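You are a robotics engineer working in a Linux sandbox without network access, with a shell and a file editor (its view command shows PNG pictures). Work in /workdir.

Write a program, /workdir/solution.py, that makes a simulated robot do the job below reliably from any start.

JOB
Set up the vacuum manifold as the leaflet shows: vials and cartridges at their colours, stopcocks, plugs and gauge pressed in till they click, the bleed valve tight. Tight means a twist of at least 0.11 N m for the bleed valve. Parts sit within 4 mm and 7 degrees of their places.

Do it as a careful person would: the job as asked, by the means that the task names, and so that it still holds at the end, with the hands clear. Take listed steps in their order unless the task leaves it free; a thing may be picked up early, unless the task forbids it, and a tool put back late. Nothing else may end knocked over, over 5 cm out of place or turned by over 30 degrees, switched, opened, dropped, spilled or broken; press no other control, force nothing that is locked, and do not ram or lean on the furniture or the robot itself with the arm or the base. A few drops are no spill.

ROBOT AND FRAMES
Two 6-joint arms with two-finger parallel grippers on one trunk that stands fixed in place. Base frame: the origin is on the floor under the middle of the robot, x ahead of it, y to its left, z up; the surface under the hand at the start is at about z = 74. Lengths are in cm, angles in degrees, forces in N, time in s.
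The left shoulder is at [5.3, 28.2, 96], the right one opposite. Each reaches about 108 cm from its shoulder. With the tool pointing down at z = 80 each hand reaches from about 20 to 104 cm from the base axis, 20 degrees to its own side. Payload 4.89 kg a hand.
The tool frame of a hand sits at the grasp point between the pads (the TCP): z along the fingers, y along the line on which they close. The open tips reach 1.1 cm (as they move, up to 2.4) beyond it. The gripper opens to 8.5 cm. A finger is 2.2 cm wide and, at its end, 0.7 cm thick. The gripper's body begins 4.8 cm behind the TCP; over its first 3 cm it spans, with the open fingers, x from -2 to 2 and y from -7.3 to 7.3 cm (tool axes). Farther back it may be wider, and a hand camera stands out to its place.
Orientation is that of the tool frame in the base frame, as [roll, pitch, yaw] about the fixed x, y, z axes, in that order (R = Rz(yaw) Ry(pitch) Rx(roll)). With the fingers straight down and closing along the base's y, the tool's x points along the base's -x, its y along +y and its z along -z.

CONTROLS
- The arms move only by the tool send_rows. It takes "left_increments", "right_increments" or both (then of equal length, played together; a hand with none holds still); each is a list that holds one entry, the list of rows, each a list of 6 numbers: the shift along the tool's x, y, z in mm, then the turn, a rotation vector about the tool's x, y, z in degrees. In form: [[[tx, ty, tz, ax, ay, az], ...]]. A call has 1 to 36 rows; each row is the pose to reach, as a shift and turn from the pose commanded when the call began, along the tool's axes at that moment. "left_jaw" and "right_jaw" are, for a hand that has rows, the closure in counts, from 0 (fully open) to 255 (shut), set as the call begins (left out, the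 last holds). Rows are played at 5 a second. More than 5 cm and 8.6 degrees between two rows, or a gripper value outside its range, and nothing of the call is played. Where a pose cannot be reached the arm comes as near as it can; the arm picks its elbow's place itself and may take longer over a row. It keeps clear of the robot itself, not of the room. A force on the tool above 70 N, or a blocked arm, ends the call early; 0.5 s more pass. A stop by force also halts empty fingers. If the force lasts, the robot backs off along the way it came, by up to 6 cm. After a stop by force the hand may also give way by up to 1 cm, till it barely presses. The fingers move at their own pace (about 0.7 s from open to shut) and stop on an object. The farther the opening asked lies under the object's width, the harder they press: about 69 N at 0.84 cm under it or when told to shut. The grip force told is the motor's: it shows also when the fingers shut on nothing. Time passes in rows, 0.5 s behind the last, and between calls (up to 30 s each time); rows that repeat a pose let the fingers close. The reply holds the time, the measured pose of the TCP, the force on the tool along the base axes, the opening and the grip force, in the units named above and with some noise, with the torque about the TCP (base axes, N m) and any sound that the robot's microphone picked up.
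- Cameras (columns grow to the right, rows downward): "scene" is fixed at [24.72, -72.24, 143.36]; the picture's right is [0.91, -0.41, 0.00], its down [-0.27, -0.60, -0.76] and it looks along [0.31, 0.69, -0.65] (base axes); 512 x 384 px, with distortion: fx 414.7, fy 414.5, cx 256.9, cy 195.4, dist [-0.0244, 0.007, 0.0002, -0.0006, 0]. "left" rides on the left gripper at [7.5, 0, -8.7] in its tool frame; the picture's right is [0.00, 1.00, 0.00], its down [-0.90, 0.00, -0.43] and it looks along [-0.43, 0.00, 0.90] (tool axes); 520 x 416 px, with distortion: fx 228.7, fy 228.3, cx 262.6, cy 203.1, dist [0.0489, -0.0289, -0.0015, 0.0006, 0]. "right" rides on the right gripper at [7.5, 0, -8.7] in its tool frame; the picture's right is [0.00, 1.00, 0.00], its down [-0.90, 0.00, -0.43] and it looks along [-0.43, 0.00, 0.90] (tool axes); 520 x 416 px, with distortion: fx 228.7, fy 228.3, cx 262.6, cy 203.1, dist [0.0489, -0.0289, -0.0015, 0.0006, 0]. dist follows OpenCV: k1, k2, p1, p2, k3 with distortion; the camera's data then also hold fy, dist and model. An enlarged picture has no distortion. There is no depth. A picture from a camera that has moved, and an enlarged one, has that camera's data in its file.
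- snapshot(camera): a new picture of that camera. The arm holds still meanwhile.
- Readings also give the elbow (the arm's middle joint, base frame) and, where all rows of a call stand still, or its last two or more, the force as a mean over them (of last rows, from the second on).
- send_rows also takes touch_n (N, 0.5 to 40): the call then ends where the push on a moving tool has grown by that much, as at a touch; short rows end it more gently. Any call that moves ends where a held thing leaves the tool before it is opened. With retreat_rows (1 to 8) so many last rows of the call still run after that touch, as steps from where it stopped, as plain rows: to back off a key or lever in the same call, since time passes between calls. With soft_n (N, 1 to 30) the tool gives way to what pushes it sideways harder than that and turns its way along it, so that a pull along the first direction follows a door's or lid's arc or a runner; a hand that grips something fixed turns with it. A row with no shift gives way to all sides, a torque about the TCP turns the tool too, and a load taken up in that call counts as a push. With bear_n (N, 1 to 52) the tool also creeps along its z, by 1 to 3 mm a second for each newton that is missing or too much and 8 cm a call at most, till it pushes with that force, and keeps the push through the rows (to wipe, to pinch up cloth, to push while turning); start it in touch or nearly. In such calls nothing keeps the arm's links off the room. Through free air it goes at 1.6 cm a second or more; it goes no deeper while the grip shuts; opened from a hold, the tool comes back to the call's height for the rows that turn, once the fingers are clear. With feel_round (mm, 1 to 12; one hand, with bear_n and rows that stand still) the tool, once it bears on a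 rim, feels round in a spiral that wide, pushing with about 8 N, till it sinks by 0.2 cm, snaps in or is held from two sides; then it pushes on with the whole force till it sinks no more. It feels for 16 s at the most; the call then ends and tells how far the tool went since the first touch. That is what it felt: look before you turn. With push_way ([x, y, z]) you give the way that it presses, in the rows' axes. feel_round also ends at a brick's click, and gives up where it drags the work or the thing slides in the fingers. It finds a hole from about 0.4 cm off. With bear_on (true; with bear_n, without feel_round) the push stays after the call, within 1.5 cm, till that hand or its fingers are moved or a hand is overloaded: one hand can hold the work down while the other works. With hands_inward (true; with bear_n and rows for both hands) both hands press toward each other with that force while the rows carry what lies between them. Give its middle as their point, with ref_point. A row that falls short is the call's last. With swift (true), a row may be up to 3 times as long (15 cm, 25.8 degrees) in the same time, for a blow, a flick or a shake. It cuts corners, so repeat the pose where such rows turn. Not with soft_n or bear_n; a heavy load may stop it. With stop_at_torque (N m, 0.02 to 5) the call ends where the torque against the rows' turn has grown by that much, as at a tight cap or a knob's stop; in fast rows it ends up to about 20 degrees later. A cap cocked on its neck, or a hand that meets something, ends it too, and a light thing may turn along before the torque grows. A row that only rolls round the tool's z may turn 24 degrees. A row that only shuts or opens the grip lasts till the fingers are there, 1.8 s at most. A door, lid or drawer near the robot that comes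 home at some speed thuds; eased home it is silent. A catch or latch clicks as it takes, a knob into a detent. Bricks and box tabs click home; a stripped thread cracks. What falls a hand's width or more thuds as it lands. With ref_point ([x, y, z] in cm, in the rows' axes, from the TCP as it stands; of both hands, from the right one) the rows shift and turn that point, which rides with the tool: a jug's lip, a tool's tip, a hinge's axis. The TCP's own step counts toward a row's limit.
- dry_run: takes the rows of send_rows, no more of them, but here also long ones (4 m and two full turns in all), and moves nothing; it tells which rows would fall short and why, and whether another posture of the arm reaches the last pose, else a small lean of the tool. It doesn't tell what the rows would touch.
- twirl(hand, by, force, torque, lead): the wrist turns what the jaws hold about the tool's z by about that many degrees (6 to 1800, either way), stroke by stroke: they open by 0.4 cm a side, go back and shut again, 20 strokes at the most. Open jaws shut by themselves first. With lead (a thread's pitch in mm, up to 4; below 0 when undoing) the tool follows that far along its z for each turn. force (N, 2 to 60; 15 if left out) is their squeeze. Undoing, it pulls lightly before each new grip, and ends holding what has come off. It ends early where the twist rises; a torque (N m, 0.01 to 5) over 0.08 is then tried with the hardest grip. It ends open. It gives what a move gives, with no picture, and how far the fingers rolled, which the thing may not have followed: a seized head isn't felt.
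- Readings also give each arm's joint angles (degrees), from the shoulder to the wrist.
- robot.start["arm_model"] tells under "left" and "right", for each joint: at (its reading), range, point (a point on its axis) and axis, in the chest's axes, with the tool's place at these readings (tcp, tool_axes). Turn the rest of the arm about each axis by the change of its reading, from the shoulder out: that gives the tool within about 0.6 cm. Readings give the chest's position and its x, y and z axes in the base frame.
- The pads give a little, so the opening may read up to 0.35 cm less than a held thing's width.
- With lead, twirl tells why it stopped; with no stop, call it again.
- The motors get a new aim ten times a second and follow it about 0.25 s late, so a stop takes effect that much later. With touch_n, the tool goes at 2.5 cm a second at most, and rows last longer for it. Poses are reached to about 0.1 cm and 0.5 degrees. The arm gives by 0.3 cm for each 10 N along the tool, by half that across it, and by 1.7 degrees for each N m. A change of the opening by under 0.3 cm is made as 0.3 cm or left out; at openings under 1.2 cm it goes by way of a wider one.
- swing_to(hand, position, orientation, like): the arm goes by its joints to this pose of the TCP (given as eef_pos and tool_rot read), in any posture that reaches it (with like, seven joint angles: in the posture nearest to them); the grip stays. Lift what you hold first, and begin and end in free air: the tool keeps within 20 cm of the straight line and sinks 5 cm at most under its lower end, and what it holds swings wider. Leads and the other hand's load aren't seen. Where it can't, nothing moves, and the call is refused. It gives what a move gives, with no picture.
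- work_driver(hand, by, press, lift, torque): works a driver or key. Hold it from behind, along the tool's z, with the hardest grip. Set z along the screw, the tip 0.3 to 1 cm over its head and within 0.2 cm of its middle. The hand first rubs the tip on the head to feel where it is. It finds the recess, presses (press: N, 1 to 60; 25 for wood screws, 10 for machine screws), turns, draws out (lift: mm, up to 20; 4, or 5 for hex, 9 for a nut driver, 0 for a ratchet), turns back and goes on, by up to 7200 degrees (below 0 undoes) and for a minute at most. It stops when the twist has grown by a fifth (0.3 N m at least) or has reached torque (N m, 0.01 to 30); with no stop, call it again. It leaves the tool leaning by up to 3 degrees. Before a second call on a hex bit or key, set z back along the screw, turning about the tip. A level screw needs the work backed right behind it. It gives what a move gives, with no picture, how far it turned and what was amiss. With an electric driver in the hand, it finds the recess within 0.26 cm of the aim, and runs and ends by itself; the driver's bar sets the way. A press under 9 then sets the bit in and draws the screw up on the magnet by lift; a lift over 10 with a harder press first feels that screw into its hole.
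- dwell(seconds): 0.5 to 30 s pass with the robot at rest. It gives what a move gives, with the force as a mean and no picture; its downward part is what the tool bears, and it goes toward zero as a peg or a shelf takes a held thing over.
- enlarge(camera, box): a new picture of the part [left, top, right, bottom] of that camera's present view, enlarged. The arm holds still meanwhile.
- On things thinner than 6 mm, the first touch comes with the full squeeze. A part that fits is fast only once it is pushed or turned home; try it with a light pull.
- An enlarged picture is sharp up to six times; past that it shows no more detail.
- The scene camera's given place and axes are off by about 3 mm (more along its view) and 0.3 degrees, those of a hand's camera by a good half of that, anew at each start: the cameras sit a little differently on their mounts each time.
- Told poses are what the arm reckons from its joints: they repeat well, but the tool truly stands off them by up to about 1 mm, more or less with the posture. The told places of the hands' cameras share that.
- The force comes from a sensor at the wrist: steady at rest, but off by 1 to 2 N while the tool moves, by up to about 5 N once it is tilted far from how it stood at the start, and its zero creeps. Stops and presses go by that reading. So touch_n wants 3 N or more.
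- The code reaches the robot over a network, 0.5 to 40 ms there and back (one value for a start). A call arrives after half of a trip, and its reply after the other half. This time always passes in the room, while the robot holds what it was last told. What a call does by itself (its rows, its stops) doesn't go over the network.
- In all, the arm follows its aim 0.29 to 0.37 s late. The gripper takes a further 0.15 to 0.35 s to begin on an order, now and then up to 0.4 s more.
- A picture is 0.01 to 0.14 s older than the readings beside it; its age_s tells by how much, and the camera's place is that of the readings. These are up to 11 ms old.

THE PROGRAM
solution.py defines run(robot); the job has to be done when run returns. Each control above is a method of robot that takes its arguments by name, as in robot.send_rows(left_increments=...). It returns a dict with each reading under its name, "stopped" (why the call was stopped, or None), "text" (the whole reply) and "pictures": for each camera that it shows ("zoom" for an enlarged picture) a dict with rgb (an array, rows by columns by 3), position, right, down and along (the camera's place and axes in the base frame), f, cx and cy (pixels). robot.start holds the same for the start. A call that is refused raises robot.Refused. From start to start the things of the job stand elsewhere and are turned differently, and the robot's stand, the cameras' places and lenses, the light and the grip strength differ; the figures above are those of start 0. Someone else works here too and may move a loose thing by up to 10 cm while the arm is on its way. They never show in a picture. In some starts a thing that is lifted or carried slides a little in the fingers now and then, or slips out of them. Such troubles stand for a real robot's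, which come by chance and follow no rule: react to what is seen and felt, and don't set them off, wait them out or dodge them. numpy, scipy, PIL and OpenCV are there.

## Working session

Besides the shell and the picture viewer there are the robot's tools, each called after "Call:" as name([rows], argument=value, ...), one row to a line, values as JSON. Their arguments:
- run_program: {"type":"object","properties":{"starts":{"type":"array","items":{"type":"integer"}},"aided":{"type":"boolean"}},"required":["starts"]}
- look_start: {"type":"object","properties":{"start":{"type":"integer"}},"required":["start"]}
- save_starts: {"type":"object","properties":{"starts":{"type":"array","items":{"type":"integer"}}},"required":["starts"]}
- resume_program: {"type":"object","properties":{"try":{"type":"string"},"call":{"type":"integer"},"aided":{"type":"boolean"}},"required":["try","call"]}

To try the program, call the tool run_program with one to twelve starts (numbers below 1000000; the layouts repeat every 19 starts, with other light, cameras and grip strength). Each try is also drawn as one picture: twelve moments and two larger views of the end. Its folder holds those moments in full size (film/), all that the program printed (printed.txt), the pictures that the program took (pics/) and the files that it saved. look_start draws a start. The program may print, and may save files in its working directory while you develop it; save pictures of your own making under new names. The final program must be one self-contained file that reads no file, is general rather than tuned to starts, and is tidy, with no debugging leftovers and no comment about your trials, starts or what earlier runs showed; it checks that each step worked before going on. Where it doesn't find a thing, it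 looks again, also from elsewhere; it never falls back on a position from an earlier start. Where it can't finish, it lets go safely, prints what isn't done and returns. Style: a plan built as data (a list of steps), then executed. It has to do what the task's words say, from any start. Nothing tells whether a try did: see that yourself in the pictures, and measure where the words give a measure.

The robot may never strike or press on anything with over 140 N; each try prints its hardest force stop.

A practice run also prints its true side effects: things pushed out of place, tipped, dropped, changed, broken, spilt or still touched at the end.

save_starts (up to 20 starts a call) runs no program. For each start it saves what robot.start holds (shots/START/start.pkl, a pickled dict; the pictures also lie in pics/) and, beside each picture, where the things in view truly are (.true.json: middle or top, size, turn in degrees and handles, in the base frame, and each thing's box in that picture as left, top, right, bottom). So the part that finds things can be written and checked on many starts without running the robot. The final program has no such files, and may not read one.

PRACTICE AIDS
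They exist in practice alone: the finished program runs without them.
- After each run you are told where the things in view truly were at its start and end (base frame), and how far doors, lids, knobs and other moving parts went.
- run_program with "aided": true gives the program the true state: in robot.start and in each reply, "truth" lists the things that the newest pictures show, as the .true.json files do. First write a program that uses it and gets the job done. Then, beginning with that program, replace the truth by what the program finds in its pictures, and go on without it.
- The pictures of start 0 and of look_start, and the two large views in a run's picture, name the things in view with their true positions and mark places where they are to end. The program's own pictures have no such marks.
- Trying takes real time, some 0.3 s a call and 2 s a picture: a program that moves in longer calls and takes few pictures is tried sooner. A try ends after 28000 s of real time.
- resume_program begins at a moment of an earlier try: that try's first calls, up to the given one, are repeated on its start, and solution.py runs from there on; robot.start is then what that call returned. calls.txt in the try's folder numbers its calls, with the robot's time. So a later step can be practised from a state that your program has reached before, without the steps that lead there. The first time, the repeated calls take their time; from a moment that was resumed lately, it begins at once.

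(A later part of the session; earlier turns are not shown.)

```bash
cd /workdir && cat src/a_*.py src/b_*.py
```

```text
"""Sets up the vacuum manifold with two arms, by the leaflet's steps.

Things are found by fitting the outlines of simple shape models to pictures of
the hand cameras. Lengths are in cm, angles in degrees, forces in N.
"""
import functools
import itertools
from collections import namedtuple

import cv2
import numpy as np
from scipy import ndimage
from scipy.spatial.transform import Rotation

# ---------------------------------------------------------------- geometry

X, Y, Z = np.eye(3)
TABLE = 74.0


def unit(v):
    v = np.asarray(v, float)
    return v / np.maximum(np.linalg.norm(v, axis=-1, keepdims=True), 1e-9)


def turn(axis, degrees):
    return Rotation.from_rotvec(unit(axis) * np.radians(degrees)).as_matrix()


def angle(a, b):
    return float(np.degrees(np.arccos(np.clip(unit(a) @ unit(b), -1, 1))))


def heading(v):
    return float(np.degrees(np.arctan2(v[1], v[0])))


def wrap(degrees):
    return (degrees + 180) % 360 - 180


def swing(a, b):
    """The smallest rotation that takes direction a to direction b."""
    axis = np.cross(unit(a), unit(b))
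    if np.linalg.norm(axis) < 1e-8:
        axis = np.cross(a, X if abs(a[0]) < 0.9 else Y)
    return turn(axis, angle(a, b))


class Pose:
    """A rigid placement: rotation R and origin p."""

    def __init__(self, R=None, p=(0, 0, 0)):
        self.R = np.eye(3) if R is None else np.asarray(R, float)
        self.p = np.asarray(p, float)

    def __matmul__(self, other):
        return Pose(self.R @ other.R, self.R @ other.p + self.p)

    def __call__(self, points):
        return np.asarray(points, float) @ self.R.T + self.p

    def local(self, points):
        return (np.asarray(points, float) - self.p) @ self.R

    def inverse(self):
        return Pose(self.R.T, -self.R.T @ self.p)

    def moved(self, shift):
        return Pose(self.R, self.p + shift)

    def turned(self, R, about):
        return Pose(R @ self.R, R @ (self.p - about) + about)

    def toward(self, other, share):
        spin = Rotation.from_matrix(self.R.T @ other.R).as_rotvec()
        return Pose(self.R @ Rotation.from_rotvec(spin * share).as_matrix(),
                    self.p + (other.p - self.p) * share)

    def apart(self, other):
        """Distance and angle to another pose."""
        spin = Rotation.from_matrix(self.R.T @ other.R).magnitude()
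        return float(np.linalg.norm(other.p - self.p)), float(np.degrees(spin))


# ------------------------------------------------------------ shape models

COLOURS = ("red", "yellow", "green", "blue")
HUES = {"red": (358, 13), "orange": (24, 12), "yellow": (49, 12), "green": (133, 30), "blue": (224, 20)}
PAINTS = ("any", "light", "dark", "colour") + tuple(HUES)

# Paint says how a piece stands out from what is around it; None: it is not looked for.
Box = namedtuple("Box", "x y z paint")
Rod = namedtuple("Rod", "r z paint at", defaults=((0, 0),))
Band = namedtuple("Band", "r z paint at", defaults=((0, 0),))
Disc = namedtuple("Disc", "r z paint at", defaults=((0, 0),))
Patch = namedtuple("Patch", "x y z paint")


def span(half, middle=0.0):
    return middle - half, middle + half


class Shape:
    """Boxes and upright rods, with bands, discs and patches painted on them."""

    def __init__(self, pieces, step=0.25, face=None):
        self.pieces, self.step, self.face = pieces, step, face
        boxes = [p for p in pieces if isinstance(p, Box)]
        rods = [p for p in pieces if isinstance(p, Rod)]
        self.boxes = np.array([[b.x, b.y, b.z] for b in boxes], float).reshape(-1, 3, 2)
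        self.rods = np.array([[*r.at, r.r, *r.z] for r in rods], float).reshape(-1, 5)
        x, y, r, z0, z1 = self.rods.T
        ends = np.vstack([self.boxes[:, :, 0], self.boxes[:, :, 1], np.c_[x - r, y - r, z0], np.c_[x + r, y + r, z1]])
        self.low, self.high = ends.min(0), ends.max(0)
        self.middle = (self.low + self.high) / 2
        self.reach = np.linalg.norm(self.high - self.low) / 2
        self.sided = [p for p in pieces if isinstance(p, (Rod, Band)) and p.paint]
        self.holes = [p for p in pieces if isinstance(p, Disc) and p.paint == "dark"]
        self.edges = self._edges()
        cores = [np.linspace([*r.at, r.z[0] + 0.1], [*r.at, r.z[1] - 0.1], 4) for r in rods if r.z[1] - r.z[0] > 0.5]
        cores += [np.linspace(np.mean(b[:3], 1) - Y * np.ptp(b.y) * 0.45, np.mean(b[:3], 1) + Y * np.ptp(b.y) * 0.45, 9) for b in boxes]
        self.core = np.vstack(cores)
        self.hull = self.skin(0.3 if self.reach < 5 else 3.0)

    def _edges(self):
        """Points on the edges: place, tangent, the two faces' normals, paint and length."""
        rows = []

        def add(points, tangent, face_a, face_b, paint, length, mark):
            n = len(points)
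            columns = [np.broadcast_to(c, (n, 3)) for c in (points, tangent, face_a, face_b)]
            rows.append(np.column_stack(columns + [np.tile([PAINTS.index(paint), length / n, mark], (n, 1))]))

        def line(a, b, face_a, face_b, paint, mark=0):
            length = np.linalg.norm(b - a)
            n = max(2, round(length / self.step))
            add(a + np.outer((np.arange(n) + 0.5) / n, b - a), unit(b - a), face_a, face_b, paint, length, mark)

        def circle(piece, z, face, mark):
            n = max(12, round(2 * np.pi * piece.r / min(self.step, 0.3)))
            a = np.arange(n) * 2 * np.pi / n
            out = np.c_[np.cos(a), np.sin(a), np.zeros(n)]
            faces = (face, out) if isinstance(piece, Disc) else (out, face)
            add(out * piece.r + [*piece.at, z], np.cross(Z, out), *faces, piece.paint, 2 * np.pi * piece.r, mark)

        for piece in self.pieces:
            if piece.paint is None:
                continue
            if isinstance(piece, Disc):
                circle(piece, piece.z, Z, 1)
            elif isinstance(piece, (Rod, Band)):
                for z, face in zip(piece.z, (-Z, Z)):
                    circle(piece, z, face, int(isinstance(piece, Band)))
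            elif isinstance(piece, Patch):
                (x0, x1), (y0, y1) = piece.x, piece.y
                corners = np.array([[x0, y0, piece.z], [x1, y0, piece.z], [x1, y1, piece.z], [x0, y1, piece.z]], float)
                for i, out in enumerate((-Y, X, Y, -X)):
                    line(corners[i], corners[(i + 1) % 4], Z, out, piece.paint, 1)
            else:
                limits = np.array(piece[:3], float)
                for k, s, t in itertools.product(range(3), (0, 1), (0, 1)):
                    i, j = (k + 1) % 3, (k + 2) % 3
                    ends = np.zeros((2, 3))
                    ends[:, k], ends[:, i], ends[:, j] = limits[k], limits[i, s], limits[j, t]
                    line(*ends, np.eye(3)[i] * (2 * s - 1), np.eye(3)[j] * (2 * t - 1), piece.paint)
        return np.vstack(rows) if rows else np.zeros((0, 15))

    def outline(self, eye):
        """The edges seen from eye, as rows of place, tangent, outward direction, paint and length."""
        e = self.edges
        sight = unit(eye - e[:, :3])
        facing, sees_b = (sight * e[:, 6:9]).sum(1), (sight * e[:, 9:12]).sum(1) > 0
        mark = e[:, 14] > 0
        outward = e[:, 9:12] + e[:, 6:9] * ~mark[:, None]
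        lengths = e[:, 13] * np.where(mark, np.minimum(facing / 0.3, 1), 1)
        raised = 0.2 * e[:, 6:9] * mark[:, None]
        rows = [np.c_[e[:, :6], outward, e[:, 12], lengths, raised][np.where(mark, facing > 0.08, (facing > 0) != sees_b)]]
        for piece in self.sided:
            dx, dy = eye[0] - piece.at[0], eye[1] - piece.at[1]
            distance = np.hypot(dx, dy)
            if distance > piece.r * 1.05:
                length = piece.z[1] - piece.z[0]
                n = max(2, round(length / min(self.step, 0.3)))
                a = np.repeat(np.arctan2(dy, dx) + np.arccos(piece.r / distance) * np.array([-1, 1]), n)
                side = np.zeros((2 * n, 14))
                side[:, 6], side[:, 7], side[:, 5] = np.cos(a), np.sin(a), 1
                side[:, :2] = side[:, 6:8] * piece.r + piece.at
                side[:, 2] = np.tile(piece.z[0] + (np.arange(n) + 0.5) * length / n, 2)
                side[:, 9:11] = PAINTS.index(piece.paint), length / n
                rows.append(side)
        rows = np.vstack(rows)
        return rows[~self.hides(rows[:, :3] + rows[:, 11:], eye, -0.04)]

    def hides(self, points, eye, grow=0.0):
        """Which points the shape, grown by so much, hides from eye."""
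        ray = eye - points
        ray = np.where(np.abs(ray) < 1e-9, 1e-9, ray)[:, None]
        start = points[:, None]
        a = (self.boxes[:, :, 0] - grow - start) / ray
        b = (self.boxes[:, :, 1] + grow - start) / ray
        enter, leave = np.minimum(a, b).max(2), np.maximum(a, b).min(2)
        hidden = ((enter < leave) & (leave > 0) & (enter < 1)).any(1)
        if len(self.rods):
            off = start[..., :2] - self.rods[:, :2]
            flat = (ray[..., :2] ** 2).sum(2)
            nearest = -(off * ray[..., :2]).sum(2) / flat
            inside = nearest ** 2 - ((off ** 2).sum(2) - (self.rods[:, 2] + grow) ** 2) / flat
            half = np.sqrt(np.maximum(inside, 0))
            a = (self.rods[:, 3] - grow - start[..., 2]) / ray[..., 2]
            b = (self.rods[:, 4] + grow - start[..., 2]) / ray[..., 2]
            enter = np.maximum(nearest - half, np.minimum(a, b))
            leave = np.minimum(nearest + half, np.maximum(a, b))
            hidden |= ((enter < leave) & (leave > 0) & (enter < 1)).any(1)
        return hidden

    def distance(self, points):
        """The signed distance of points from the shape."""
        points = points[:, None]
        box = np.maximum(self.boxes[:, :, 0] - points, points - self.boxes[:, :, 1])
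        radial = np.linalg.norm(points[..., :2] - self.rods[:, :2], axis=2) - self.rods[:, 2]
        rod = np.stack([radial, np.maximum(self.rods[:, 3] - points[..., 2], points[..., 2] - self.rods[:, 4])], 2)
        solid = np.hstack([np.linalg.norm(np.maximum(d, 0), axis=2) + np.minimum(d.max(2), 0) for d in (box, rod)]).min(1)
        for hole in self.holes:
            inside = hole.r + 0.1 - np.linalg.norm(points[:, 0, :2] - hole.at, axis=1)
            solid = np.maximum(solid, np.minimum(inside, points[:, 0, 2]))
        return solid

    def skin(self, step):
        """Points all over the surface."""
        def spaced(low, high):
            return np.linspace(low, high, max(2, int(np.ceil((high - low) / step)) + 1))

        points = []
        for limits in self.boxes:
            grid = np.stack(np.meshgrid(*[spaced(*pair) for pair in limits]), 3).reshape(-1, 3)
            points.append(grid[((grid == limits[:, 0]) | (grid == limits[:, 1])).any(1)])
        for x, y, r, z0, z1 in self.rods:
            a = np.linspace(0, 2 * np.pi, max(8, int(2 * np.pi * r / step)), endpoint=False)
            points += [np.c_[x + r * np.cos(a), y + r * np.sin(a), np.full(len(a), z)] for z in spaced(z0, z1)]
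        return np.vstack(points)


PITCH = 3.2
LEAFLET_LEAN, LEAFLET_FOOT = 31, 0.75
SLOTS = (-2 * PITCH, -PITCH, PITCH, 2 * PITCH)
END_SLOTS = (-3 * PITCH, 3 * PITCH)
PLATE_TOP, TANK_TOP = 0.98, 10.0
VALVE_PORT, GAUGE_PORT = np.array([-2.8, -16.7, 5.0]), np.array([2.8, -16.7, 5.0])
LID_UNDERSIDE, LID_TOP, LID_PORT = 0.8, 1.68, 2.3
CARRIER_FLOOR, CARRIER_TOP = 0.38, 4.18


def tank_shape(tank_x=3.6, tank_y=12.2, wall=0.6, plate_x=5.22, plate_y0=-19.07, plate_y1=13.02, plate_z=PLATE_TOP,
               block_x=4.58, block_y=-16.7, block_w=1.69, block_z=4.4, port_x=2.8, port_z=5.0, port_r=0.92,
               hole_r=0.42, patch_x=-3.81, patch_y=1.2):
    pieces = [Box(span(plate_x), (plate_y0, plate_y1), (0, plate_z), None), Patch(span(plate_x), (plate_y0, plate_y1), plate_z, "light"),
              Box(span(block_x), span(block_w, block_y), (plate_z, block_z), "blue"),
              Box(span(0.5), (block_y, -tank_y), (2.2, 3.2), None)]
    for s in (-1, 1):
        pieces += [Box(span(wall / 2, s * (tank_x - wall / 2)), span(tank_y), (plate_z, TANK_TOP), None),
                   Box(span(tank_x), span(wall / 2, s * (tank_y - wall / 2)), (plate_z, TANK_TOP), None),
                   Rod(port_r, (block_z, port_z), None, (s * port_x, block_y)),
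                   Disc(port_r, port_z, "light", (s * port_x, block_y))]
    pieces += [Patch((-plate_x, patch_x), span(patch_y, y), plate_z, "colour") for y in SLOTS]
    return Shape(pieces, 0.3, Patch(span(block_x), span(block_w, block_y), block_z, "blue"))


def lid_shape(x=3.9, y=12.5, z0=LID_UNDERSIDE, z1=LID_TOP, port_z=LID_PORT, port_r=0.7, hole_r=0.26, hole_z=1.9, knob_r=0.85, knob_z=4.3):
    pieces = [Box(span(x), span(y), (z0, z1), None), Patch(span(x), span(y), z1, "light"),
              Box(span(2.9), span(11.4), (0, z0), None), Rod(knob_r, (z1, knob_z), "blue")]
    for at in SLOTS + END_SLOTS:
        pieces += [Rod(port_r, (z1, port_z), "any", (0, at))]
    return Shape(pieces, 0.6, pieces[1])


def carrier_shape(x=2.85, y=11.45, z=CARRIER_FLOOR, top_x=1.8, top_y=8.5, top_z=CARRIER_TOP, hole_r=0.97, knob_r=0.68, knob_z=8.6):
    pieces = [Box(span(x), span(y), (0, z), None), Patch(span(x), span(y), z, "light"),
              Box(span(top_x), span(top_y), (z, top_z), None), Patch(span(top_x), span(top_y), top_z, "any"),
              Rod(knob_r, (top_z, knob_z), "blue")]
    return Shape(pieces + [Disc(hole_r, top_z, "dark", (0, at)) for at in SLOTS], 0.6, pieces[1])


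def rack_shape(holes, pitch, y, top, hole_r, x=2.0, foot_x=2.79, foot_z=0.4, sheet=0.5):
    pieces = [Box(span(foot_x), span(y), (0, foot_z), None), Patch(span(foot_x), span(y), foot_z, "light"),
              Box(span(x), span(y), (top - sheet, top), None), Patch(span(x), span(y), top, "any")]
    pieces += [Box(span(x), span(0.2, s * (y - 0.2)), (foot_z, top - sheet), None) for s in (-1, 1)]
    pieces += [Disc(hole_r, top, "dark", (0, (i - (holes - 1) / 2) * pitch)) for i in range(holes)]
    return Shape(pieces, 0.6, pieces[3])


def cartridge_shape(colour, tip=1.0, r=0.78, band0=3.52, band1=6.52, flange_r=1.01, top=7.3, packing=2.4, bore=0.65):
    return Shape([Rod(0.24, (0, tip), "light"), Rod(r, (tip, packing), "light"), Rod(r, (packing, top - 0.15), None),
                  Band(r + 0.01, (band0, band1), colour), Rod(flange_r, (top - 0.15, top), "light"), Disc(bore, top, "any")])


def vial_shape(colour, r=0.87, band0=4.38, band1=7.15, top=7.4, bore=0.72):
    return Shape([Rod(r, (0, top), None), Band(r + 0.01, (band0, band1), colour), Disc(r + 0.02, top, "light"), Disc(bore, top, "any")])


def stopcock_shape(stem=2.13, stem_r=0.25, r=0.65, top=4.7, lever_x=1.23, lever_y=0.26, lever0=2.42, lever1=4.06):
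    return Shape([Rod(stem_r, (0, stem), "light"), Rod(r, (stem, top), "light"), Disc(r, top, "any"), Disc(0.26, top - 0.15, "any"),
                  Box((0.6, lever_x), span(lever_y), (lever0, lever1), "orange")], 0.2)


def plug_shape(stem=1.22, stem_r=0.25, r=0.69, top=3.2):
    return Shape([Rod(stem_r, (0, stem), "dark"), Rod(r, (stem, 3.03), "dark"), Rod(0.56, (3.03, top), None), Disc(0.56, top, "any")], 0.2)


def gauge_shape(stem=1.55, stem_r=0.36, neck=2.4, neck_r=0.72, r=2.08, top=4.4, dial_r=1.93):
    return Shape([Rod(stem_r, (0, stem), "any"), Rod(neck_r, (stem, neck), "any"), Rod(r, (neck, top), "any"),
                  Disc(dial_r, top, "light"), Disc(0.15, top, "any")], 0.3)


def valve_shape(stem=1.0, stem_r=0.36, neck=1.78, neck_r=0.6, r=1.29, top=3.03):
    return Shape([Rod(stem_r, (0, stem), "any"), Rod(neck_r, (stem, neck), "any"), Rod(r, (neck, top), "red")], 0.2)


def leaflet_shape(y=21.0, z=29.7):
    sheet = Box((0, 0.3), span(y), (LEAFLET_FOOT, LEAFLET_FOOT + z), "light")
    return Shape([sheet, Box((0.02, 3), span(y - 0.1), (0, z), None)], 1.0, Patch((0.38, 0.39), span(y), 0.65, "light"))


SHAPES = {
    "leaflet": leaflet_shape(), "tank": tank_shape(), "lid": lid_shape(), "carrier": carrier_shape(),
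    "vial rack": rack_shape(4, 4.4, 9.4, 3.6, 0.88), "cartridge rack": rack_shape(4, 4.4, 9.4, 1.78, 0.29),
    "stopcock rack": rack_shape(4, 4.4, 9.4, 2.97, 0.29), "plug rack": rack_shape(2, 4.4, 5.0, 1.98, 0.29),
    "gauge rack": rack_shape(2, 6.5, 7.1, 2.2, 0.44),
    "stopcock": stopcock_shape(), "plug": plug_shape(), "gauge": gauge_shape(), "valve": valve_shape(),
    **{f"{c} cartridge": cartridge_shape(c) for c in COLOURS}, **{f"{c} vial": vial_shape(c) for c in COLOURS},
}


class Thing:
    """A shape at a pose. A small part's origin is its tip, and its z axis points to its head."""

    def __init__(self, name, pose, shape=None):
        self.name, self.pose, self.shape = name, pose, shape or SHAPES[name]
        self.kind = name.split()[-1]
        self.match = self.score = self.seen = 0.0
        self.looked_at_by, self.fast = None, False

    def at(self, pose):
        return Thing(self.name, pose, self.shape)

    @property
    def middle(self):
        return self.pose(self.shape.middle)

    @property
    def axis(self):
        return self.pose.R[:, 2]

    def hides(self, points, eye, grow=0.0):
        return self.shape.hides(self.pose.local(points), self.pose.local(eye), grow)

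    def distance(self, points):
        return self.shape.distance(self.pose.local(points))


# ------------------------------------------------------------------ seeing

def ramp(values, low, high):
    return np.clip((values - low) / (high - low), 0, 1)


def sample(image, at):
    """Interpolates an image at an array of (column, row) places."""
    flat = np.asarray(at, np.float32).reshape(-1, at.shape[-2], 2)
    out = cv2.remap(image, flat, None, cv2.INTER_LINEAR, borderMode=cv2.BORDER_REPLICATE)
    return out.reshape(at.shape[:-1] + image.shape[2:])


class View:
    """An undistorted picture with its camera's pose and the things that block its sight."""

    def __init__(self, picture, camera, balance=(1, 1, 1), blocks=()):
        self.picture, self.camera, self.blocks = picture, camera, list(blocks)
        self.f, self.centre = picture["f"], np.array([picture["cx"], picture["cy"]])
        self.raw, self.balance = picture["rgb"], np.float32(balance)
        self.size = np.array(self.raw.shape[1::-1])
        self.image = cv2.GaussianBlur(self.raw * self.balance / np.float32(255), (0, 0), 0.7)
        self._maps = {}

    def balanced(self, balance):
        return View(self.picture, self.camera, balance, self.blocks)

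    @property
    def eye(self):
        return self.camera.p

    def project(self, points):
        local = self.camera.local(points)
        return local[..., :2] / np.maximum(local[..., 2:], 0.1) * self.f + self.centre

    def scale(self, point):
        """Pixels for each cm at that point."""
        return self.f / max(self.camera.local(point)[2], 1.0)

    def shows(self, at, border=3):
        return ((at > border) & (at < self.size - 1 - border)).all(-1)

    def map(self, paint):
        """How much each pixel has of a paint; for light, dark and any, a measure of brightness."""
        if paint not in self._maps:
            if paint in ("any", "light", "dark"):
                value = np.log(self.image.min(2) * 0.5 + self.image.mean(2) * 0.5 + 0.04) * 2.5
                self._maps[paint] = -value if paint == "dark" else value
            else:
                hue, saturation, bright = cv2.split(cv2.cvtColor(self.image, cv2.COLOR_RGB2HSV))
                value = ramp(saturation * bright / (bright + 0.04), 0.2, 0.45)
                if paint != "colour":
                    middle, width = HUES[paint]
                    value = value * ramp(np.abs(wrap(hue - middle)), width * 1.4, width * 0.7)
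                self._maps[paint] = value.astype(np.float32)
        return self._maps[paint]

    def outline(self, thing, others=()):
        """The thing's edges in sight: points, their pixels, outward normals there, paints and lengths."""
        rows = thing.shape.outline(thing.pose.local(self.eye))
        points = thing.pose(rows[:, :3])
        at = self.project(points)
        keep = self.shows(at)
        sight = self.eye - thing.middle
        for other in itertools.chain(self.blocks, others):
            off = other.middle - thing.middle
            aside = np.linalg.norm(off - sight * np.clip(off @ sight / (sight @ sight), 0, 1))
            if aside < other.shape.reach + thing.shape.reach and keep.any():
                keep[keep] = ~other.hides(points[keep], self.eye, 0.1 if other in self.blocks else -0.03)
        rows, points, at = rows[keep], points[keep], at[keep]
        tangent = (self.project(points + 0.01 * rows[:, 3:6] @ thing.pose.R.T) - at) * 100
        outward = self.project(points + 0.01 * rows[:, 6:9] @ thing.pose.R.T) - at
        normal = unit(tangent[:, ::-1] * [1, -1])
        normal *= np.where((normal * outward).sum(1) < 0, -1, 1)[:, None]
        lengths = rows[:, 10] * np.linalg.norm(tangent, axis=1) / self.scale(thing.middle)
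        return points, at, normal, rows[:, 9].astype(int), lengths

    def contrast(self, inside, outside, paints):
        """From 0 to 1, how much the pairs of places look like the two sides of an edge of these paints."""
        result = np.zeros(inside.shape[:-1], np.float32)
        for index in np.unique(paints):
            rows, paint = paints == index, PAINTS[index]
            step = sample(self.map(paint), inside[rows]) - sample(self.map(paint), outside[rows])
            if paint in ("any", "light", "dark"):
                step = np.abs(step) if paint == "any" else np.maximum(step, -0.25 * step)
                step = step ** 2 / (step ** 2 + (0.35 if paint == "dark" else 0.22) ** 2)
            result[rows] = np.clip(step, 0, 1)
        return result

    def find_edges(self, at, normal, paints, reach):
        """Along each normal, the offset in pixels of the likeliest edge within reach, and its strength."""
        offsets = np.arange(-int(reach) - 3, int(reach) + 4, dtype=float)
        line = at[:, None] + offsets[:, None] * normal[:, None]
        beside = (normal[:, ::-1] * [1, -1])[:, None]
        profile = sum(sample(self.image, line + k * beside) for k in (-1.2, 0, 1.2)) / 3
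        slope = np.linalg.norm(profile[:, 2:] - profile[:, :-2], axis=2)
        before, here, after = slope[:, :-2], slope[:, 1:-1], slope[:, 2:]
        strength = self.contrast(line[:, :-4] - 0.5 * normal[:, None], line[:, 4:] + 0.5 * normal[:, None], paints)
        strength *= (here >= before) & (here > after)
        best = np.argmax(strength * np.sqrt(here) * np.exp(-(offsets[2:-2] / (reach + 1)) ** 2), 1)
        pick = np.arange(len(at)), best
        curve = np.minimum(before[pick] - 2 * here[pick] + after[pick], -1e-6)
        return offsets[2:-2][best] + np.clip((before[pick] - after[pick]) / (2 * curve), -0.5, 0.5), strength[pick]


FREE = (1.0, 1.0, 1.0, 20, 20, 20)
UPRIGHT = (1.0, 1.0, 1.0, 0.3, 0.3, 20)
LEVEL = (1.0, 1.0, 0.15, 0.1, 0.1, 20)


def fit(thing, views, others=(), slack=FREE, reaches=(0.4, 0.25, 0.15, 0.1, 0.08), frame=np.eye(3), pivot=None):
    """The thing, moved so that its outline lies on the edges in the views.

    slack says how far its pivot, or else its middle, may move along the frame's axes, and how far it may turn about them.
    """
    prior, pivot = thing.pose, thing.shape.middle if pivot is None else pivot
    axes = np.kron(np.eye(2), frame)
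    stiffness = axes @ np.diag(1 / np.r_[slack[:3], np.radians(slack[3:])] ** 2) @ axes.T
    for reach in reaches:
        rows, offsets, weights, centre = [], [], [], thing.pose(pivot)
        for view in views:
            points, at, normal, paints, lengths = view.outline(thing, others)
            if len(points) < 4:
                continue
            pixels = max(reach * view.scale(thing.middle), 1.5)
            offset, strength = view.find_edges(at, normal, paints, pixels)
            local = view.camera.local(points)
            across = np.c_[normal, -(normal * local[:, :2]).sum(1) / local[:, 2]] @ view.camera.R.T
            rows.append(np.c_[across, np.cross(points - centre, across)])
            offsets.append(offset * local[:, 2] / view.f)
            weights.append(strength * lengths / (0.02 ** 2 + (0.6 * local[:, 2] / view.f) ** 2))
        if not rows:
            break
        rows, offsets, weights = np.vstack(rows), np.hstack(offsets), np.hstack(weights)
        away = np.r_[centre - prior(pivot), Rotation.from_matrix(thing.pose.R @ prior.R.T).as_rotvec()]
        step = np.zeros(6)
        for width in (0.8, 0.5, 0.35):
            weighted = rows.T * (weights / (1 + ((offsets - rows @ step) / (reach * width)) ** 2) ** 2)
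            step = np.linalg.solve(weighted @ rows + stiffness, weighted @ offsets - stiffness @ away)
        thing = thing.at(thing.pose.turned(Rotation.from_rotvec(step[3:]).as_matrix(), centre).moved(step[:3]))
    return rate(thing, views, others)


def rate(thing, views, others=()):
    """Sets the thing's match, the share of its outline that the views bear out, and its score, the weight of it."""
    found = seen = whole = 0.0
    for view in views:
        whole += view.outline(thing)[4].sum()
        points, at, normal, paints, lengths = view.outline(thing, others)
        if len(points) >= 4:
            near = max(0.05 * view.scale(thing.middle), 1.1)
            offset, strength = view.find_edges(at, normal, paints, near * 1.5)
            found += (lengths * strength * np.exp(-(offset / (1.4 * near)) ** 4)).sum()
            seen += lengths.sum()
    thing.match, thing.score, thing.seen = found / max(seen, 0.55 * whole, 1.0), found - 0.3 * seen, seen
    return thing


def slide(thing, views, shifts, others=(), gap=0.14):
    """A rough score of the thing for each of these shifts."""
    scores = np.zeros(len(shifts))
    for view in views:
        points, at, normal, paints, lengths = view.outline(thing, others)
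        if len(points) >= 4:
            moved = at[:, None] + (view.project(thing.middle + shifts) - view.project(thing.middle))
            across = normal[:, None] * gap * view.scale(thing.middle)
            scores += lengths @ (view.contrast(moved - across, moved + across, paints) - 0.3)
    return scores


def grid(*ranges):
    """All combinations of the values from -half to half, for each (half, step)."""
    return np.array(list(itertools.product(*[np.arange(-half, half + 1e-6, step) for half, step in ranges])))
```

```bash
cd /workdir && cat src/c_*.py src/d_*.py
```

```text
# --------------------------------------------------------------- searching

class Chart:
    """A grid on a level plane under the views, onto which their pictures are laid."""

    def __init__(self, views, cell):
        corners = []
        for view in views:
            rays = np.c_[(np.array([[0, 0], [0, 1], [1, 0], [1, 1]]) * view.size - view.centre) / view.f, np.ones(4)]
            rays = rays @ view.camera.R.T
            corners.append(view.eye + rays * (view.eye[2] - TABLE) / np.maximum(-rays[:, 2:], 0.5))
        corners = np.vstack(corners)[:, :2]
        self.views, self.cell, self.origin = views, cell, corners.min(0)
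        self.size = tuple(int(n) for n in np.ceil(np.ptp(corners, axis=0) / cell))

    def lay(self, view, image, z):
        """The image as it falls on the plane at height z (rows along y), and the part that it covers."""
        plane = np.c_[X * self.cell, Y * self.cell, np.r_[self.origin, z] - view.eye]
        lens = np.array([[view.f, 0, view.centre[0]], [0, view.f, view.centre[1]], [0, 0, 1]])
        warp, flags = lens @ view.camera.R.T @ plane, cv2.INTER_LINEAR | cv2.WARP_INVERSE_MAP
        return (cv2.warpPerspective(image, warp, self.size, flags=flags, borderMode=cv2.BORDER_REPLICATE),
                cv2.warpPerspective(np.ones(image.shape[:2], np.float32), warp, self.size, flags=flags))

    def mean(self, images, z, doubt=0.3):
        laid = [self.lay(view, image, z) for view, image in zip(self.views, images)]
        return sum(image * covered for image, covered in laid) / (sum(covered for _, covered in laid) + doubt)

    def grain(self, z):
        """The direction of edges on the plane, as the cosine and sine of twice their normal's angle."""
        total, count = 0, 0.3
        for view in self.views:
            smooth = cv2.GaussianBlur(np.log(view.image + 0.05), (0, 0), 0.8)
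            image, covered = self.lay(view, smooth, z)
            gx, gy = (cv2.Sobel(image, cv2.CV_32F, *order) / 4 for order in ((1, 0), (0, 1)))
            xx, yy, xy = (gx * gx).mean(2), (gy * gy).mean(2), (gx * gy).mean(2)
            total, count = total + np.stack([xx - yy, 2 * xy]) * covered / (xx + yy + 0.08 ** 2), count + covered
        return total / count

    def peaks(self, scores, apart, floor, most):
        """The best local maxima of a map or a stack of maps: their indices, and their places on the plane."""
        size = int(apart / self.cell) * 2 + 1
        found = np.argwhere((scores == ndimage.maximum_filter(scores, size)) & (scores > floor))
        found = found[np.argsort(-scores[tuple(found.T)])][:most]
        return [(tuple(index), self.origin + index[:-3:-1] * self.cell) for index in found]


def rectangles(chart, face, most):
    """Poses at which a shape's level face, a rectangle, fits the edges in the chart."""
    (x0, x1), (y0, y1) = face.x, face.y
    half = np.array([x1 - x0, y1 - y0]) / 2
    grain = chart.grain(TABLE + face.z)
    radius = int(np.linalg.norm(half) / chart.cell) + 3
    cells = np.stack(np.meshgrid(*[np.arange(-radius, radius + 1) * chart.cell] * 2), 2)
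    yaws = np.arange(-90, 90, 3)
    scores = []
    for yaw in yaws:
        off = np.abs(cells @ turn(Z, yaw)[:2, :2]) - half
        sides = np.exp(-(off / 0.25) ** 2) * (off[..., ::-1] < 0) / np.sqrt(half[::-1])
        template = np.float32((sides[..., 0] - sides[..., 1]) / sides.sum())
        aligned = np.float32(grain[0] * np.cos(np.radians(2 * yaw)) + grain[1] * np.sin(np.radians(2 * yaw)))
        scores.append(cv2.filter2D(aligned, -1, template, borderType=cv2.BORDER_CONSTANT))
    scores = np.array(scores)
    best, yaw_at = scores.max(0), yaws[scores.argmax(0)]
    if face.paint in HUES:
        paint = chart.mean([view.map(face.paint) for view in chart.views], TABLE + face.z)
        best = best * cv2.GaussianBlur(paint, (0, 0), half.min() / chart.cell)
    middle = np.array([x0 + x1, y0 + y1, 0]) / 2
    poses = []
    for index, place in chart.peaks(best, 1.0, 0.02, most):
        for flip in (0, 180) if abs(middle[1]) > 1 else (0,):
            R = turn(Z, yaw_at[index] + flip)
            poses.append(Pose(R, np.r_[place, TABLE] - R @ middle))
    return poses


def overlap(a, b):
    """Whether two things would have to reach into each other."""
    if np.linalg.norm(a.middle - b.middle) > a.shape.reach + b.shape.reach:
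        return False
    small, large = sorted((a, b), key=lambda thing: thing.shape.reach)
    return large.distance(small.pose(small.shape.core)).min() < 0.02


def choose(candidates, wanted, others, least, weight=0.6):
    """The best candidates that leave each other room, as many of each name as wanted."""
    chosen = []
    for thing in sorted(candidates, key=lambda c: -c.match * c.score):
        if (thing.match > least and thing.score > weight * min(thing.shape.reach, 5)
                and sum(c.name == thing.name for c in chosen) < wanted[thing.name]
                and not any(overlap(thing, other) for other in [*chosen, *others])):
            chosen.append(thing)
    return chosen


def find_large(names, views, others=()):
    """Finds those of the named things that stand level on the table."""
    chart = Chart(views, 0.2)
    candidates = []
    for name in names:
        for pose in rectangles(chart, SHAPES[name].face, 4):
            thing = Thing(name, pose)
            if not any(overlap(thing, other) for other in others):
                candidates.append(fit(thing, views, others, LEVEL))
    return choose(candidates, dict.fromkeys(names, 1), others, 0.35)


def find_leaflet(tank, views):
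    """The leaflet leans back behind the tank; it is found by its foot."""
    chart = Chart(views, 0.2)
    behind = lambda place: tank.pose.local(place)[0] > 12
    candidates = []
    for pose in rectangles(chart, SHAPES["leaflet"].face, 12):
        if behind(pose.p) and angle(pose.R[:, 0], tank.pose.R[:, 0]) < 45:
            thing = Thing("leaflet", pose @ Pose(turn(Y, LEAFLET_LEAN)))
            shifts = grid((1.0, 0.25), (4.0, 0.25), (0, 1)) @ pose.R.T
            thing = thing.at(thing.pose.moved(shifts[slide(thing, views, shifts, gap=0.3).argmax()]))
            candidates.append(fit(thing, views, (), (1, 1, 0.2, 0.3, 0.3, 5), (0.8, 0.5, 0.3, 0.2, 0.1), frame=pose.R))
    return choose(candidates, {"leaflet": 1}, (), 0.3)


MARKS = {"stopcock": ((0.9, 0, 3.0), 0.4), "plug": ((0, 0, 2.2), 0.4), "valve": ((0, 0, 2.4), 0.4),
         "gauge": ((0, 0, 3.5), 1.4), "vial": ((0, 0, 5.5), 0.6), "cartridge": ((0, 0, 4.9), 0.6)}


def paint_of(name):
    return {"stopcock": "orange", "valve": "red", "plug": "dark", "gauge": "detail"}.get(name, name.split()[0])


def spots(view, paint, known):
    """The places in a view that stand out by a paint, or by edges that no known thing has: strength and direction."""
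    cm = view.scale(np.r_[view.eye[:2], TABLE])
    light = view.map("light")
    if paint == "detail":
        covered = np.zeros(light.shape, np.uint8)
        for thing in known:
            cv2.fillConvexPoly(covered, cv2.convexHull(np.int32(view.project(thing.pose(thing.shape.hull)))), 1)
        gx, gy = (cv2.Sobel(light, cv2.CV_32F, *order) / 4 for order in ((1, 0), (0, 1)))
        weight = (1 - cv2.dilate(covered, np.ones((int(0.8 * cm) | 1,) * 2))) / (gx * gx + gy * gy + 0.2 ** 2)
        xx, yy, xy = (cv2.GaussianBlur(np.float32(a * b * weight), (0, 0), 1.4 * cm, borderType=cv2.BORDER_CONSTANT)
                      for a, b in ((gx, gx), (gy, gy), (gx, gy)))
        image = 4 * (xx + yy - np.hypot(xx - yy, 2 * xy))
    elif paint == "dark":
        bar = np.ones((1, int(3.8 * cm) | 1), np.uint8)
        around = np.minimum(*(cv2.morphologyEx(light, cv2.MORPH_CLOSE, kernel) for kernel in (bar, bar.T)))
        image = ramp(np.minimum(around, np.percentile(light, 60)) - light, 0.6, 2.0) * (1 - view.map("colour"))
        image = cv2.GaussianBlur(np.float32(image), (0, 0), 0.5 * cm) ** 2
    else:
        image = cv2.GaussianBlur(view.map(paint), (0, 0), 0.4 * cm)
    peaks = np.argwhere((image == ndimage.maximum_filter(image, int(1.5 * cm) | 1)) & (image > 0.1))
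    return [(image[row, column], view.camera.R @ unit(np.r_[([column, row] - view.centre) / view.f, 1]))
            for row, column in peaks if view.shows(np.array([column, row]), 0.5 * cm)]


def attitudes(kind, tilts):
    """Rotations in which a part may rest, with its axis tilted so far from the vertical."""
    result = []
    for tilt in tilts:
        upright = tilt in (0, 180)
        rolls = (0,) if kind != "stopcock" else range(0, 360, 30) if upright else (-70, 70, 180)
        result += [turn(Z, yaw) @ turn(Y, tilt) @ turn(Z, roll)
                   for yaw in ((0,) if upright else range(0, 360, 15)) for roll in rolls]
    return result


def best_of(name, poses, shifts, views, others):
    """The part, fitted from those of the poses that suit the views best."""
    thing = Thing(name, poses[0])
    views = sorted((v for v in views if v.shows(v.project(thing.middle), 10)),
                   key=lambda v: np.linalg.norm(v.eye - thing.middle))[:5]
    others = [o for o in others if o.distance(thing.middle[None])[0] < 12]
    ranked = []
    for pose in poses:
        scores = slide(thing.at(pose), views, shifts, others)
        ranked.append((scores.max(), pose.moved(shifts[scores.argmax()])))
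    ranked.sort(key=lambda pair: -pair[0])
    fitted = [fit(thing.at(pose), views, others, UPRIGHT if abs(pose.R[2, 2]) > 0.99 else FREE, (0.3, 0.2, 0.12, 0.08))
              for _, pose in ranked[:3]]
    return [t for t in fitted if t.pose(t.shape.hull)[:, 2].min() > TABLE - 0.4]


def on_ray(name, eye, ray, floor, stances, views, others):
    """Candidates for a part over the floor whose marked piece lies on the ray from eye."""
    kind = name.split()[-1]
    mark, wide = MARKS[kind]
    poses = []
    for tilts, lift in stances:
        for R in attitudes(kind, tilts):
            height = floor + lift + (R @ mark)[2] - (SHAPES[name].hull @ R[2]).min()
            poses.append(Pose(R, eye + ray * (height - eye[2]) / ray[2] - R @ mark))
    shifts = grid((wide, 0.2), (wide, 0.2), (0.5, 0.5)) @ np.array([X, Y, ray / ray[2]])
    return best_of(name, poses, shifts, views, others)


def floor_on(eye, ray, things):
    """The height at which a ray ends on the lid or on the table; None if one of the things is in the way."""
    floor = TABLE
    for lid in things:
        top = lid.pose(Z * LID_TOP)[2]
        if lid.name == "lid" and lid.distance((eye + ray * (top - eye[2]) / ray[2])[None])[0] < 0.2:
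            floor = top
    end = (eye + ray * (floor + 0.4 - eye[2]) / ray[2])[None]
    return None if any(thing.hides(end, eye, 0.3)[0] for thing in things) else floor


def standing(name, foot, rise, views, others):
    """Candidates for a part that stands in a hole, with its tip at the foot or up to so much above it."""
    poses = [Pose(R, foot + Z * rise / 2) for R in attitudes(name.split()[-1], (0,))]
    return best_of(name, poses, grid((0.15, 0.15), (0.15, 0.15), (rise / 2, 0.2)), views, others)


def rack_of(name):
    return name.split()[-1].replace("valve", "gauge") + " rack"


def rack_floor(name):
    """How high above the table the tip of a part is that stands in its rack."""
    return {"valve": 1.0, "gauge": 0.65, "vial": 0.5}.get(name.split()[-1], 0.75)


USUAL = (((0, 90, 180), 0.4),)
UNUSUAL = (((30, 55, 72, 108, 125, 155), 0.4), ((0, 72, 90, 108), 1.8), ((90,), 3.2))


def find_small(wanted, views, others, holes=()):
    """Finds small parts: in their racks, in the other holes given, or however they rest; wanted says how many of each."""
    holes = [*holes, *[(name, rack.pose([*hole.at, 0.45]), 0.4) for name in wanted for rack in others
                       if rack.name == rack_of(name) for hole in rack.shape.holes]]
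    candidates = [thing for name, foot, rise in holes if name in wanted for thing in standing(name, foot, rise, views, others)]
    found = choose(candidates, wanted, others, 0.45, 1.2)

    def missing():
        return {name: count - sum(t.name == name for t in found) for name, count in wanted.items()}

    solid = [o for o in others if o.kind != "rack"]
    for paint in dict.fromkeys(paint_of(name) for name in wanted):
        rays = sorted(((strength, view.eye, ray) for view in views for strength, ray in spots(view, paint, [*others, *found])),
                      key=lambda r: -r[0])
        for stances, patience in ((USUAL, 12), (UNUSUAL, 4)):
            for _, eye, ray in rays:
                names = [name for name, count in missing().items() if count and paint_of(name) == paint]
                if names and patience and (floor := floor_on(eye, ray, solid + found)):
                    new = [t for name in names for t in on_ray(name, eye, ray, floor, stances, views, [*others, *found])]
                    sure = choose(new, missing(), [*others, *found], 0.62, 2.0)[:1]
                    found, candidates, patience = found + sure, candidates + new, patience - (not sure)
    return found + choose(candidates, missing(), [*others, *found], 0.42)


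# ---------------------------------------------------------------- the arms

OPEN = 8.5
GIVE = np.array([0.015, 0.015, 0.03])
DOWN = np.diag([-1.0, 1.0, -1.0])
MOUNT = Pose(turn(Y, -25.53) @ turn(Z, 90), (7.5, 0, -8.7))
WIDE = 132, 30, 392, 238
FINGER_BOXES = (100, 220, 230, 324), (295, 220, 425, 324)


class Trouble(Exception):
    """A step can't go on as it was planned."""


def tip_at(gap):
    """How far the fingertips reach beyond the TCP at this opening."""
    return np.sqrt(5.75 ** 2 - (gap / 2 - 0.57) ** 2) - 3.3


@functools.lru_cache(None)
def hand_shape(gap):
    """The gripper in the tool's frame; its hull takes in the camera too."""
    half, tip = gap / 2, tip_at(gap)
    pieces = [Box(span(2.0), span(3.8), (-10, -4.8), None), Box(span(2.0), span(6.3 + 0.12 * gap), (-9.5, -5.8), None),
              Box((-5.4, -2.0), span(2.2), (-11.8, -8.1), None), Rod(3.8, (-20, -9.5), None)]
    for s in (-1, 1):
        for wide, inner, outer, back, front in ((1.1, 0, 0.7, 3.75, 0), (0.75, 0.7, 1.4, 3.75, 0.8), (1.4, 0.3, 2.1, 4.4, 3.5),
                                                (1.6, 0.8, 3.2, 5.1, 4.4), (1.95, 1.5, 4.0, tip + 5.8, 5.1)):
            pieces.append(Box(span(wide), sorted((s * (half + inner), s * (half + outer))), (tip - back, tip - front), None))
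    shape, camera = Shape(pieces), Shape([Box((2.0, 9.8), span(2.2), (-11.2, -8.1), None)])
    fine, coarse = shape.skin(0.4), shape.skin(1.2)
    points = np.vstack([fine[fine[:, 2] > tip - 3], coarse[coarse[:, 2] <= tip - 3], camera.skin(1.2)])
    shape.hull = points[shape.distance(points) > -0.01]
    return shape


def finger_shape():
    """The edges of the open fingers that a hand's camera sees."""
    shape = Shape([Box((0, 0), (0, 0), (0, 0), None)])
    rows = []
    for s in (-1, 1):
        for a, b, outward, paint in (((1.1, 4.405, 0.7), (1.1, 4.405, -2.56), -Y, "light"),
                                     ((1.1, 4.89, -0.9), (1.1, 4.89, -2.56), Y, "light"),
                                     ((1.1, 4.455, -2.66), (1.1, 4.84, -2.66), -Z, "light"),
                                     ((-0.7, 4.27, 1.1), (0.7, 4.27, 1.1), Z, "dark"),
                                     ((-1.1, 4.27, 0.7), (-1.1, 4.27, -1.9), -X, "dark")):
            a, b, outward = np.array([a, b, outward]) * [1, s, 1]
            rows += [np.r_[a + (b - a) * share, unit(b - a), unit(MOUNT.p - a), outward,
                           PAINTS.index(paint), np.linalg.norm(b - a) / 12, 1] for share in (np.arange(12) + 0.5) / 12]
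    shape.edges = np.array(rows)
    return shape


def clearance(points, things, far=3.0):
    """How far the points keep from the things, up to far."""
    least = far
    for thing in things:
        local = thing.pose.local(points)
        near = local[((local > thing.shape.low - least) & (local < thing.shape.high + least)).all(1)]
        if len(near):
            least = min(least, thing.shape.distance(near).min())
        if least <= 0:
            break
    return least


class Chain:
    """An arm's joints, by the robot's own model of them."""

    def __init__(self, model, chest):
        self.live = np.linalg.norm(model["axis"], axis=1) > 0.5
        self.home, self.limits = np.array(model["at"])[self.live], np.array(model["range"])[self.live]
        self.axes = unit(np.array(model["axis"])[self.live]) @ chest.R.T
        self.points = chest(np.array(model["point"])[self.live])
        self.tool = chest @ Pose(np.array(model["tool_axes"]).T, model["tcp"])

    def place(self, joints):
        """The tool's pose, and a point and the direction of each joint's axis."""
        moved, points, axes = Pose(), [], []
        turns = Rotation.from_rotvec(self.axes * np.radians(joints - self.home)[:, None]).as_matrix()
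        for point, axis, R in zip(self.points, self.axes, turns):
            points.append(moved(point))
            axes.append(moved.R @ axis)
            moved = moved @ Pose(R, point - R @ point)
        return moved @ self.tool, np.array(points), np.array(axes)

    def solve(self, pose):
        """The joint angles for a pose, in the arm's usual posture and clear of their limits; or None."""
        joints = self.home.copy()
        level = swing(pose.R[:, 2], self.tool.R[:, 2]) @ pose.R
        joints[-1] += heading(self.tool.R.T @ level[:, 0]) * np.sign(self.axes[-1] @ self.tool.R[:, 2])
        for _ in range(25):
            now, points, axes = self.place(joints)
            error = np.r_[pose.p - now.p, 30 * Rotation.from_matrix(pose.R @ now.R.T).as_rotvec()]
            if np.linalg.norm(error) < 0.03:
                joints[-1] = wrap(joints[-1])
                inside = (joints > self.limits[:, 0] + 6) & (joints < self.limits[:, 1] - 6)
                return joints if inside.all() and joints[2] > 14 and 15 < joints[4] < 165 else None
            slopes = np.c_[np.cross(axes, now.p - points), 30 * axes]
            step = np.degrees(slopes @ np.linalg.solve(slopes.T @ slopes + np.eye(6), error))
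            joints += step * min(1, 25 / np.abs(step).max())
        return None

    def links(self, joints):
        """Points along the middle of the forearm and the wrist."""
        points = self.place(joints)[1][2:]
        return np.vstack([np.linspace(a, b, 8) for a, b in zip(points, points[1:])])


class Arm:
    def __init__(self, robot, side):
        self.robot, self.side, self.sign = robot, side, 1 if side == "left" else -1
        start = robot.start
        self.chain = Chain(start["arm_model"][side], Pose(np.array(start["chest axes"]).T, start["chest position"]))
        self.clicked, self.tried, self.tare = False, [], np.zeros(3)
        self.read(start)
        self.lens, self.mount, self.balance = start["pictures"][side], MOUNT, np.ones(3)
        self.held = self.dropped = None
        self.parking = Pose(DOWN, (46, 58 * self.sign, 106))

    @property
    def parked(self):
        return self.pose.apart(self.parking)[0] < 2

    @property
    def part(self):
        """The held part, where it is now."""
        return self.held.at(self.pose @ self.held.pose)

    def holding(self, pose):
        """The pose of the tool that puts the held part at this pose."""
        return pose @ self.held.pose.inverse()

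    def read(self, reply):
        reading = lambda name: np.array(reply[f"{self.side}_{name}"], float)
        self.pose = Pose(Rotation.from_euler("xyz", reading("tool_rot"), degrees=True).as_matrix(), reading("eef_pos"))
        self.gap, self.squeeze = float(reading("finger_gap")), float(reading("grasp_force"))
        self.force, self.torque = reading("ft_force"), reading("wrist_torque")
        self.joints = reading("joint angles")[self.chain.live]
        self.clicked |= any(sound in str(reply.get("heard")) for sound in ("snap", "click"))
        return reply

    def send(self, poses, gap=None, **options):
        """Plays the poses as rows, until one call is stopped."""
        if gap is not None:
            options[f"{self.side}_jaw"] = int(np.clip(round(255 * (1 - gap / OPEN)), 0, 255))
        for first in range(0, len(poses), 36):
            steps = [self.pose.inverse() @ pose for pose in poses[first:first + 36]]
            rows = [np.r_[10 * s.p, Rotation.from_matrix(s.R).as_rotvec(degrees=True)].tolist() for s in steps]
            reply = self.read(self.robot.send_rows(**{f"{self.side}_increments": [rows]}, **options))
            if self.held and (self.squeeze < 5 or self.gap < 0.25):
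                self.dropped, self.held = self.part, None
                raise Trouble(f"the {self.dropped.name} slipped out of the fingers")
            if reply["stopped"]:
                break
        return reply

    def follow(self, corners, pace=3.5, **options):
        """Moves in straight lines through the poses, by so many cm a row, and slower toward the end."""
        poses = [self.pose]
        for pose in corners:
            distance, degrees = poses[-1].apart(pose)
            count = max(1, int(np.ceil(max(distance / pace, degrees / 7))))
            poses += [poses[-1].toward(pose, (k + 1) / count) for k in range(count)]
        return self.send(poses[1:-1] + [poses[-2].toward(poses[-1], 0.7), poses[-1], poses[-1]], **options)

    def move(self, *corners, **options):
        """Like follow, through free air."""
        reply = self.follow(corners, **options)
        if not reply["stopped"] and self.pose.apart(corners[-1])[0] > 0.12:
            reply = self.follow(corners[-1:], **options)
        if reply["stopped"] or self.pose.apart(corners[-1])[0] > 0.8:
            raise Trouble(f"the {self.side} arm was stopped short ({reply['stopped']})")

    def grip(self, gap):
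        self.send([self.pose] * 3, gap)

    @property
    def load(self):
        return self.force - self.tare

    def lean(self, push):
        """Shifts the tool by as much as brings it nearer to pushing straight down with this force."""
        self.send([self.pose.moved(self.pose.R @ (GIVE * ((self.load - push * Z) @ self.pose.R)))] * 3)

    def room(self, pose, things, gap, held=None, far=3.0):
        """How far the hand at this pose, with what it holds, keeps from the things."""
        points = hand_shape(round(gap, 1)).hull
        if held:
            points = np.vstack([points, held.pose(held.shape.hull)])
        near = [t for t in things if np.linalg.norm(t.middle - pose.p) < t.shape.reach + 22 + far]
        return clearance(pose(points), near, far)

    def reach(self, pose, things):
        """The joint angles for a pose if the arm's links keep off the table and the things there; or None."""
        joints = self.chain.solve(pose)
        if joints is not None:
            links = self.chain.links(joints)
            if links[:, 2].min() > TABLE + 8 and clearance(links, things, 8) > 7:
                return joints
        return None

    def route(self, goal, things):
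        """A free way to the goal: up, across by the joints, and down."""
        carried = hand_shape(round(self.gap, 1)).hull
        if self.held:
            carried = np.vstack([carried, self.held.pose(self.held.shape.hull)])
        here = self.pose
        tight = min(self.room(pose, things, self.gap, self.held) for pose in (here, goal))
        for height, back in itertools.product((6, 11, 16, 23, 29), (0, 0.6)):
            ends = [pose.moved((Z - back * X) * max(TABLE + height - pose(carried)[:, 2].min(), 0)) for pose in (here, goal)]
            first, last = (self.chain.solve(pose) for pose in ends)
            if last is None:
                continue
            first = self.joints if first is None else np.r_[first[:-1], self.joints[-1] + wrap(first[-1] - self.joints[-1])]
            count = int(max(np.abs(last - first).max() / 12, ends[0].apart(ends[1])[0] / 5)) + 1
            across = [self.chain.place(joints)[0] for joints in np.linspace(first, last, count + 1)[1:-1]]
            upright = [a.toward(b, share) for a, b in ((here, ends[0]), (goal, ends[1])) for share in (0.25, 0.5, 0.75, 1)]
            if (all(self.room(pose, things, self.gap, self.held) > min(tight - 0.1, 0.8) for pose in upright)
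                    and all(pose(carried)[:, 2].min() > TABLE + 4 and self.room(pose, things, self.gap, self.held) > 2
                            for pose in across)):
                return [pose for pose in [ends[0], *across, ends[1]] if pose.apart(here)[0] + pose.apart(here)[1] > 0.3] + [goal]
        raise Trouble(f"the {self.side} arm finds no free way")

    def travel(self, goal, things, **options):
        self.move(*self.route(goal, things), **options)

    def picture(self, box):
        return self.robot.enlarge(camera=self.side, box=[int(v) for v in box])["pictures"]["zoom"]

    def look(self, box=WIDE):
        blocks = [Thing("hand", self.pose, hand_shape(round(self.gap, 1)))] + ([self.part] if self.held else [])
        return View(self.picture(box), self.pose @ self.mount, self.balance, blocks)

    def look_at(self, point, half):
        """A view that is enlarged to show so many cm round the point."""
        local = (self.pose @ self.mount).local(point)
        size = np.array(self.lens["rgb"].shape[1::-1])
        at = local[:2] / local[2] * self.lens["f"] + [self.lens["cx"], self.lens["cy"]]
        reach = size * np.clip(half * self.lens["f"] / local[2] / size[1], 0.09, 0.3)
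        at = np.clip(at, reach, size - reach)
        return self.look(np.r_[at - reach, at + reach])

    def calibrate(self):
        """Finds how the camera truly sits on the hand from the open fingers, and its colour cast from the table."""
        pictures = [self.picture(box) for box in FINGER_BOXES]
        views = [View(picture, MOUNT) for picture in pictures]
        fingers = Thing("fingers", Pose(), finger_shape())
        shifts, scores = grid(*[(0.6, 0.06)] * 3), 0
        for view in views:
            points, _, normal, paints, lengths = view.outline(fingers)
            at, across = view.project(points[:, None] + shifts), 4 * normal[:, None]
            scores = scores + lengths @ view.contrast(at - across, at + across, paints)
        fingers = fit(fingers.at(Pose(p=shifts[scores.argmax()])), views, (), (1, 1, 1, 0.2, 0.2, 0.3), (0.08, 0.06, 0.04, 0.04))
        if fingers.match > 0.3:
            self.mount = fingers.pose.inverse() @ MOUNT
```

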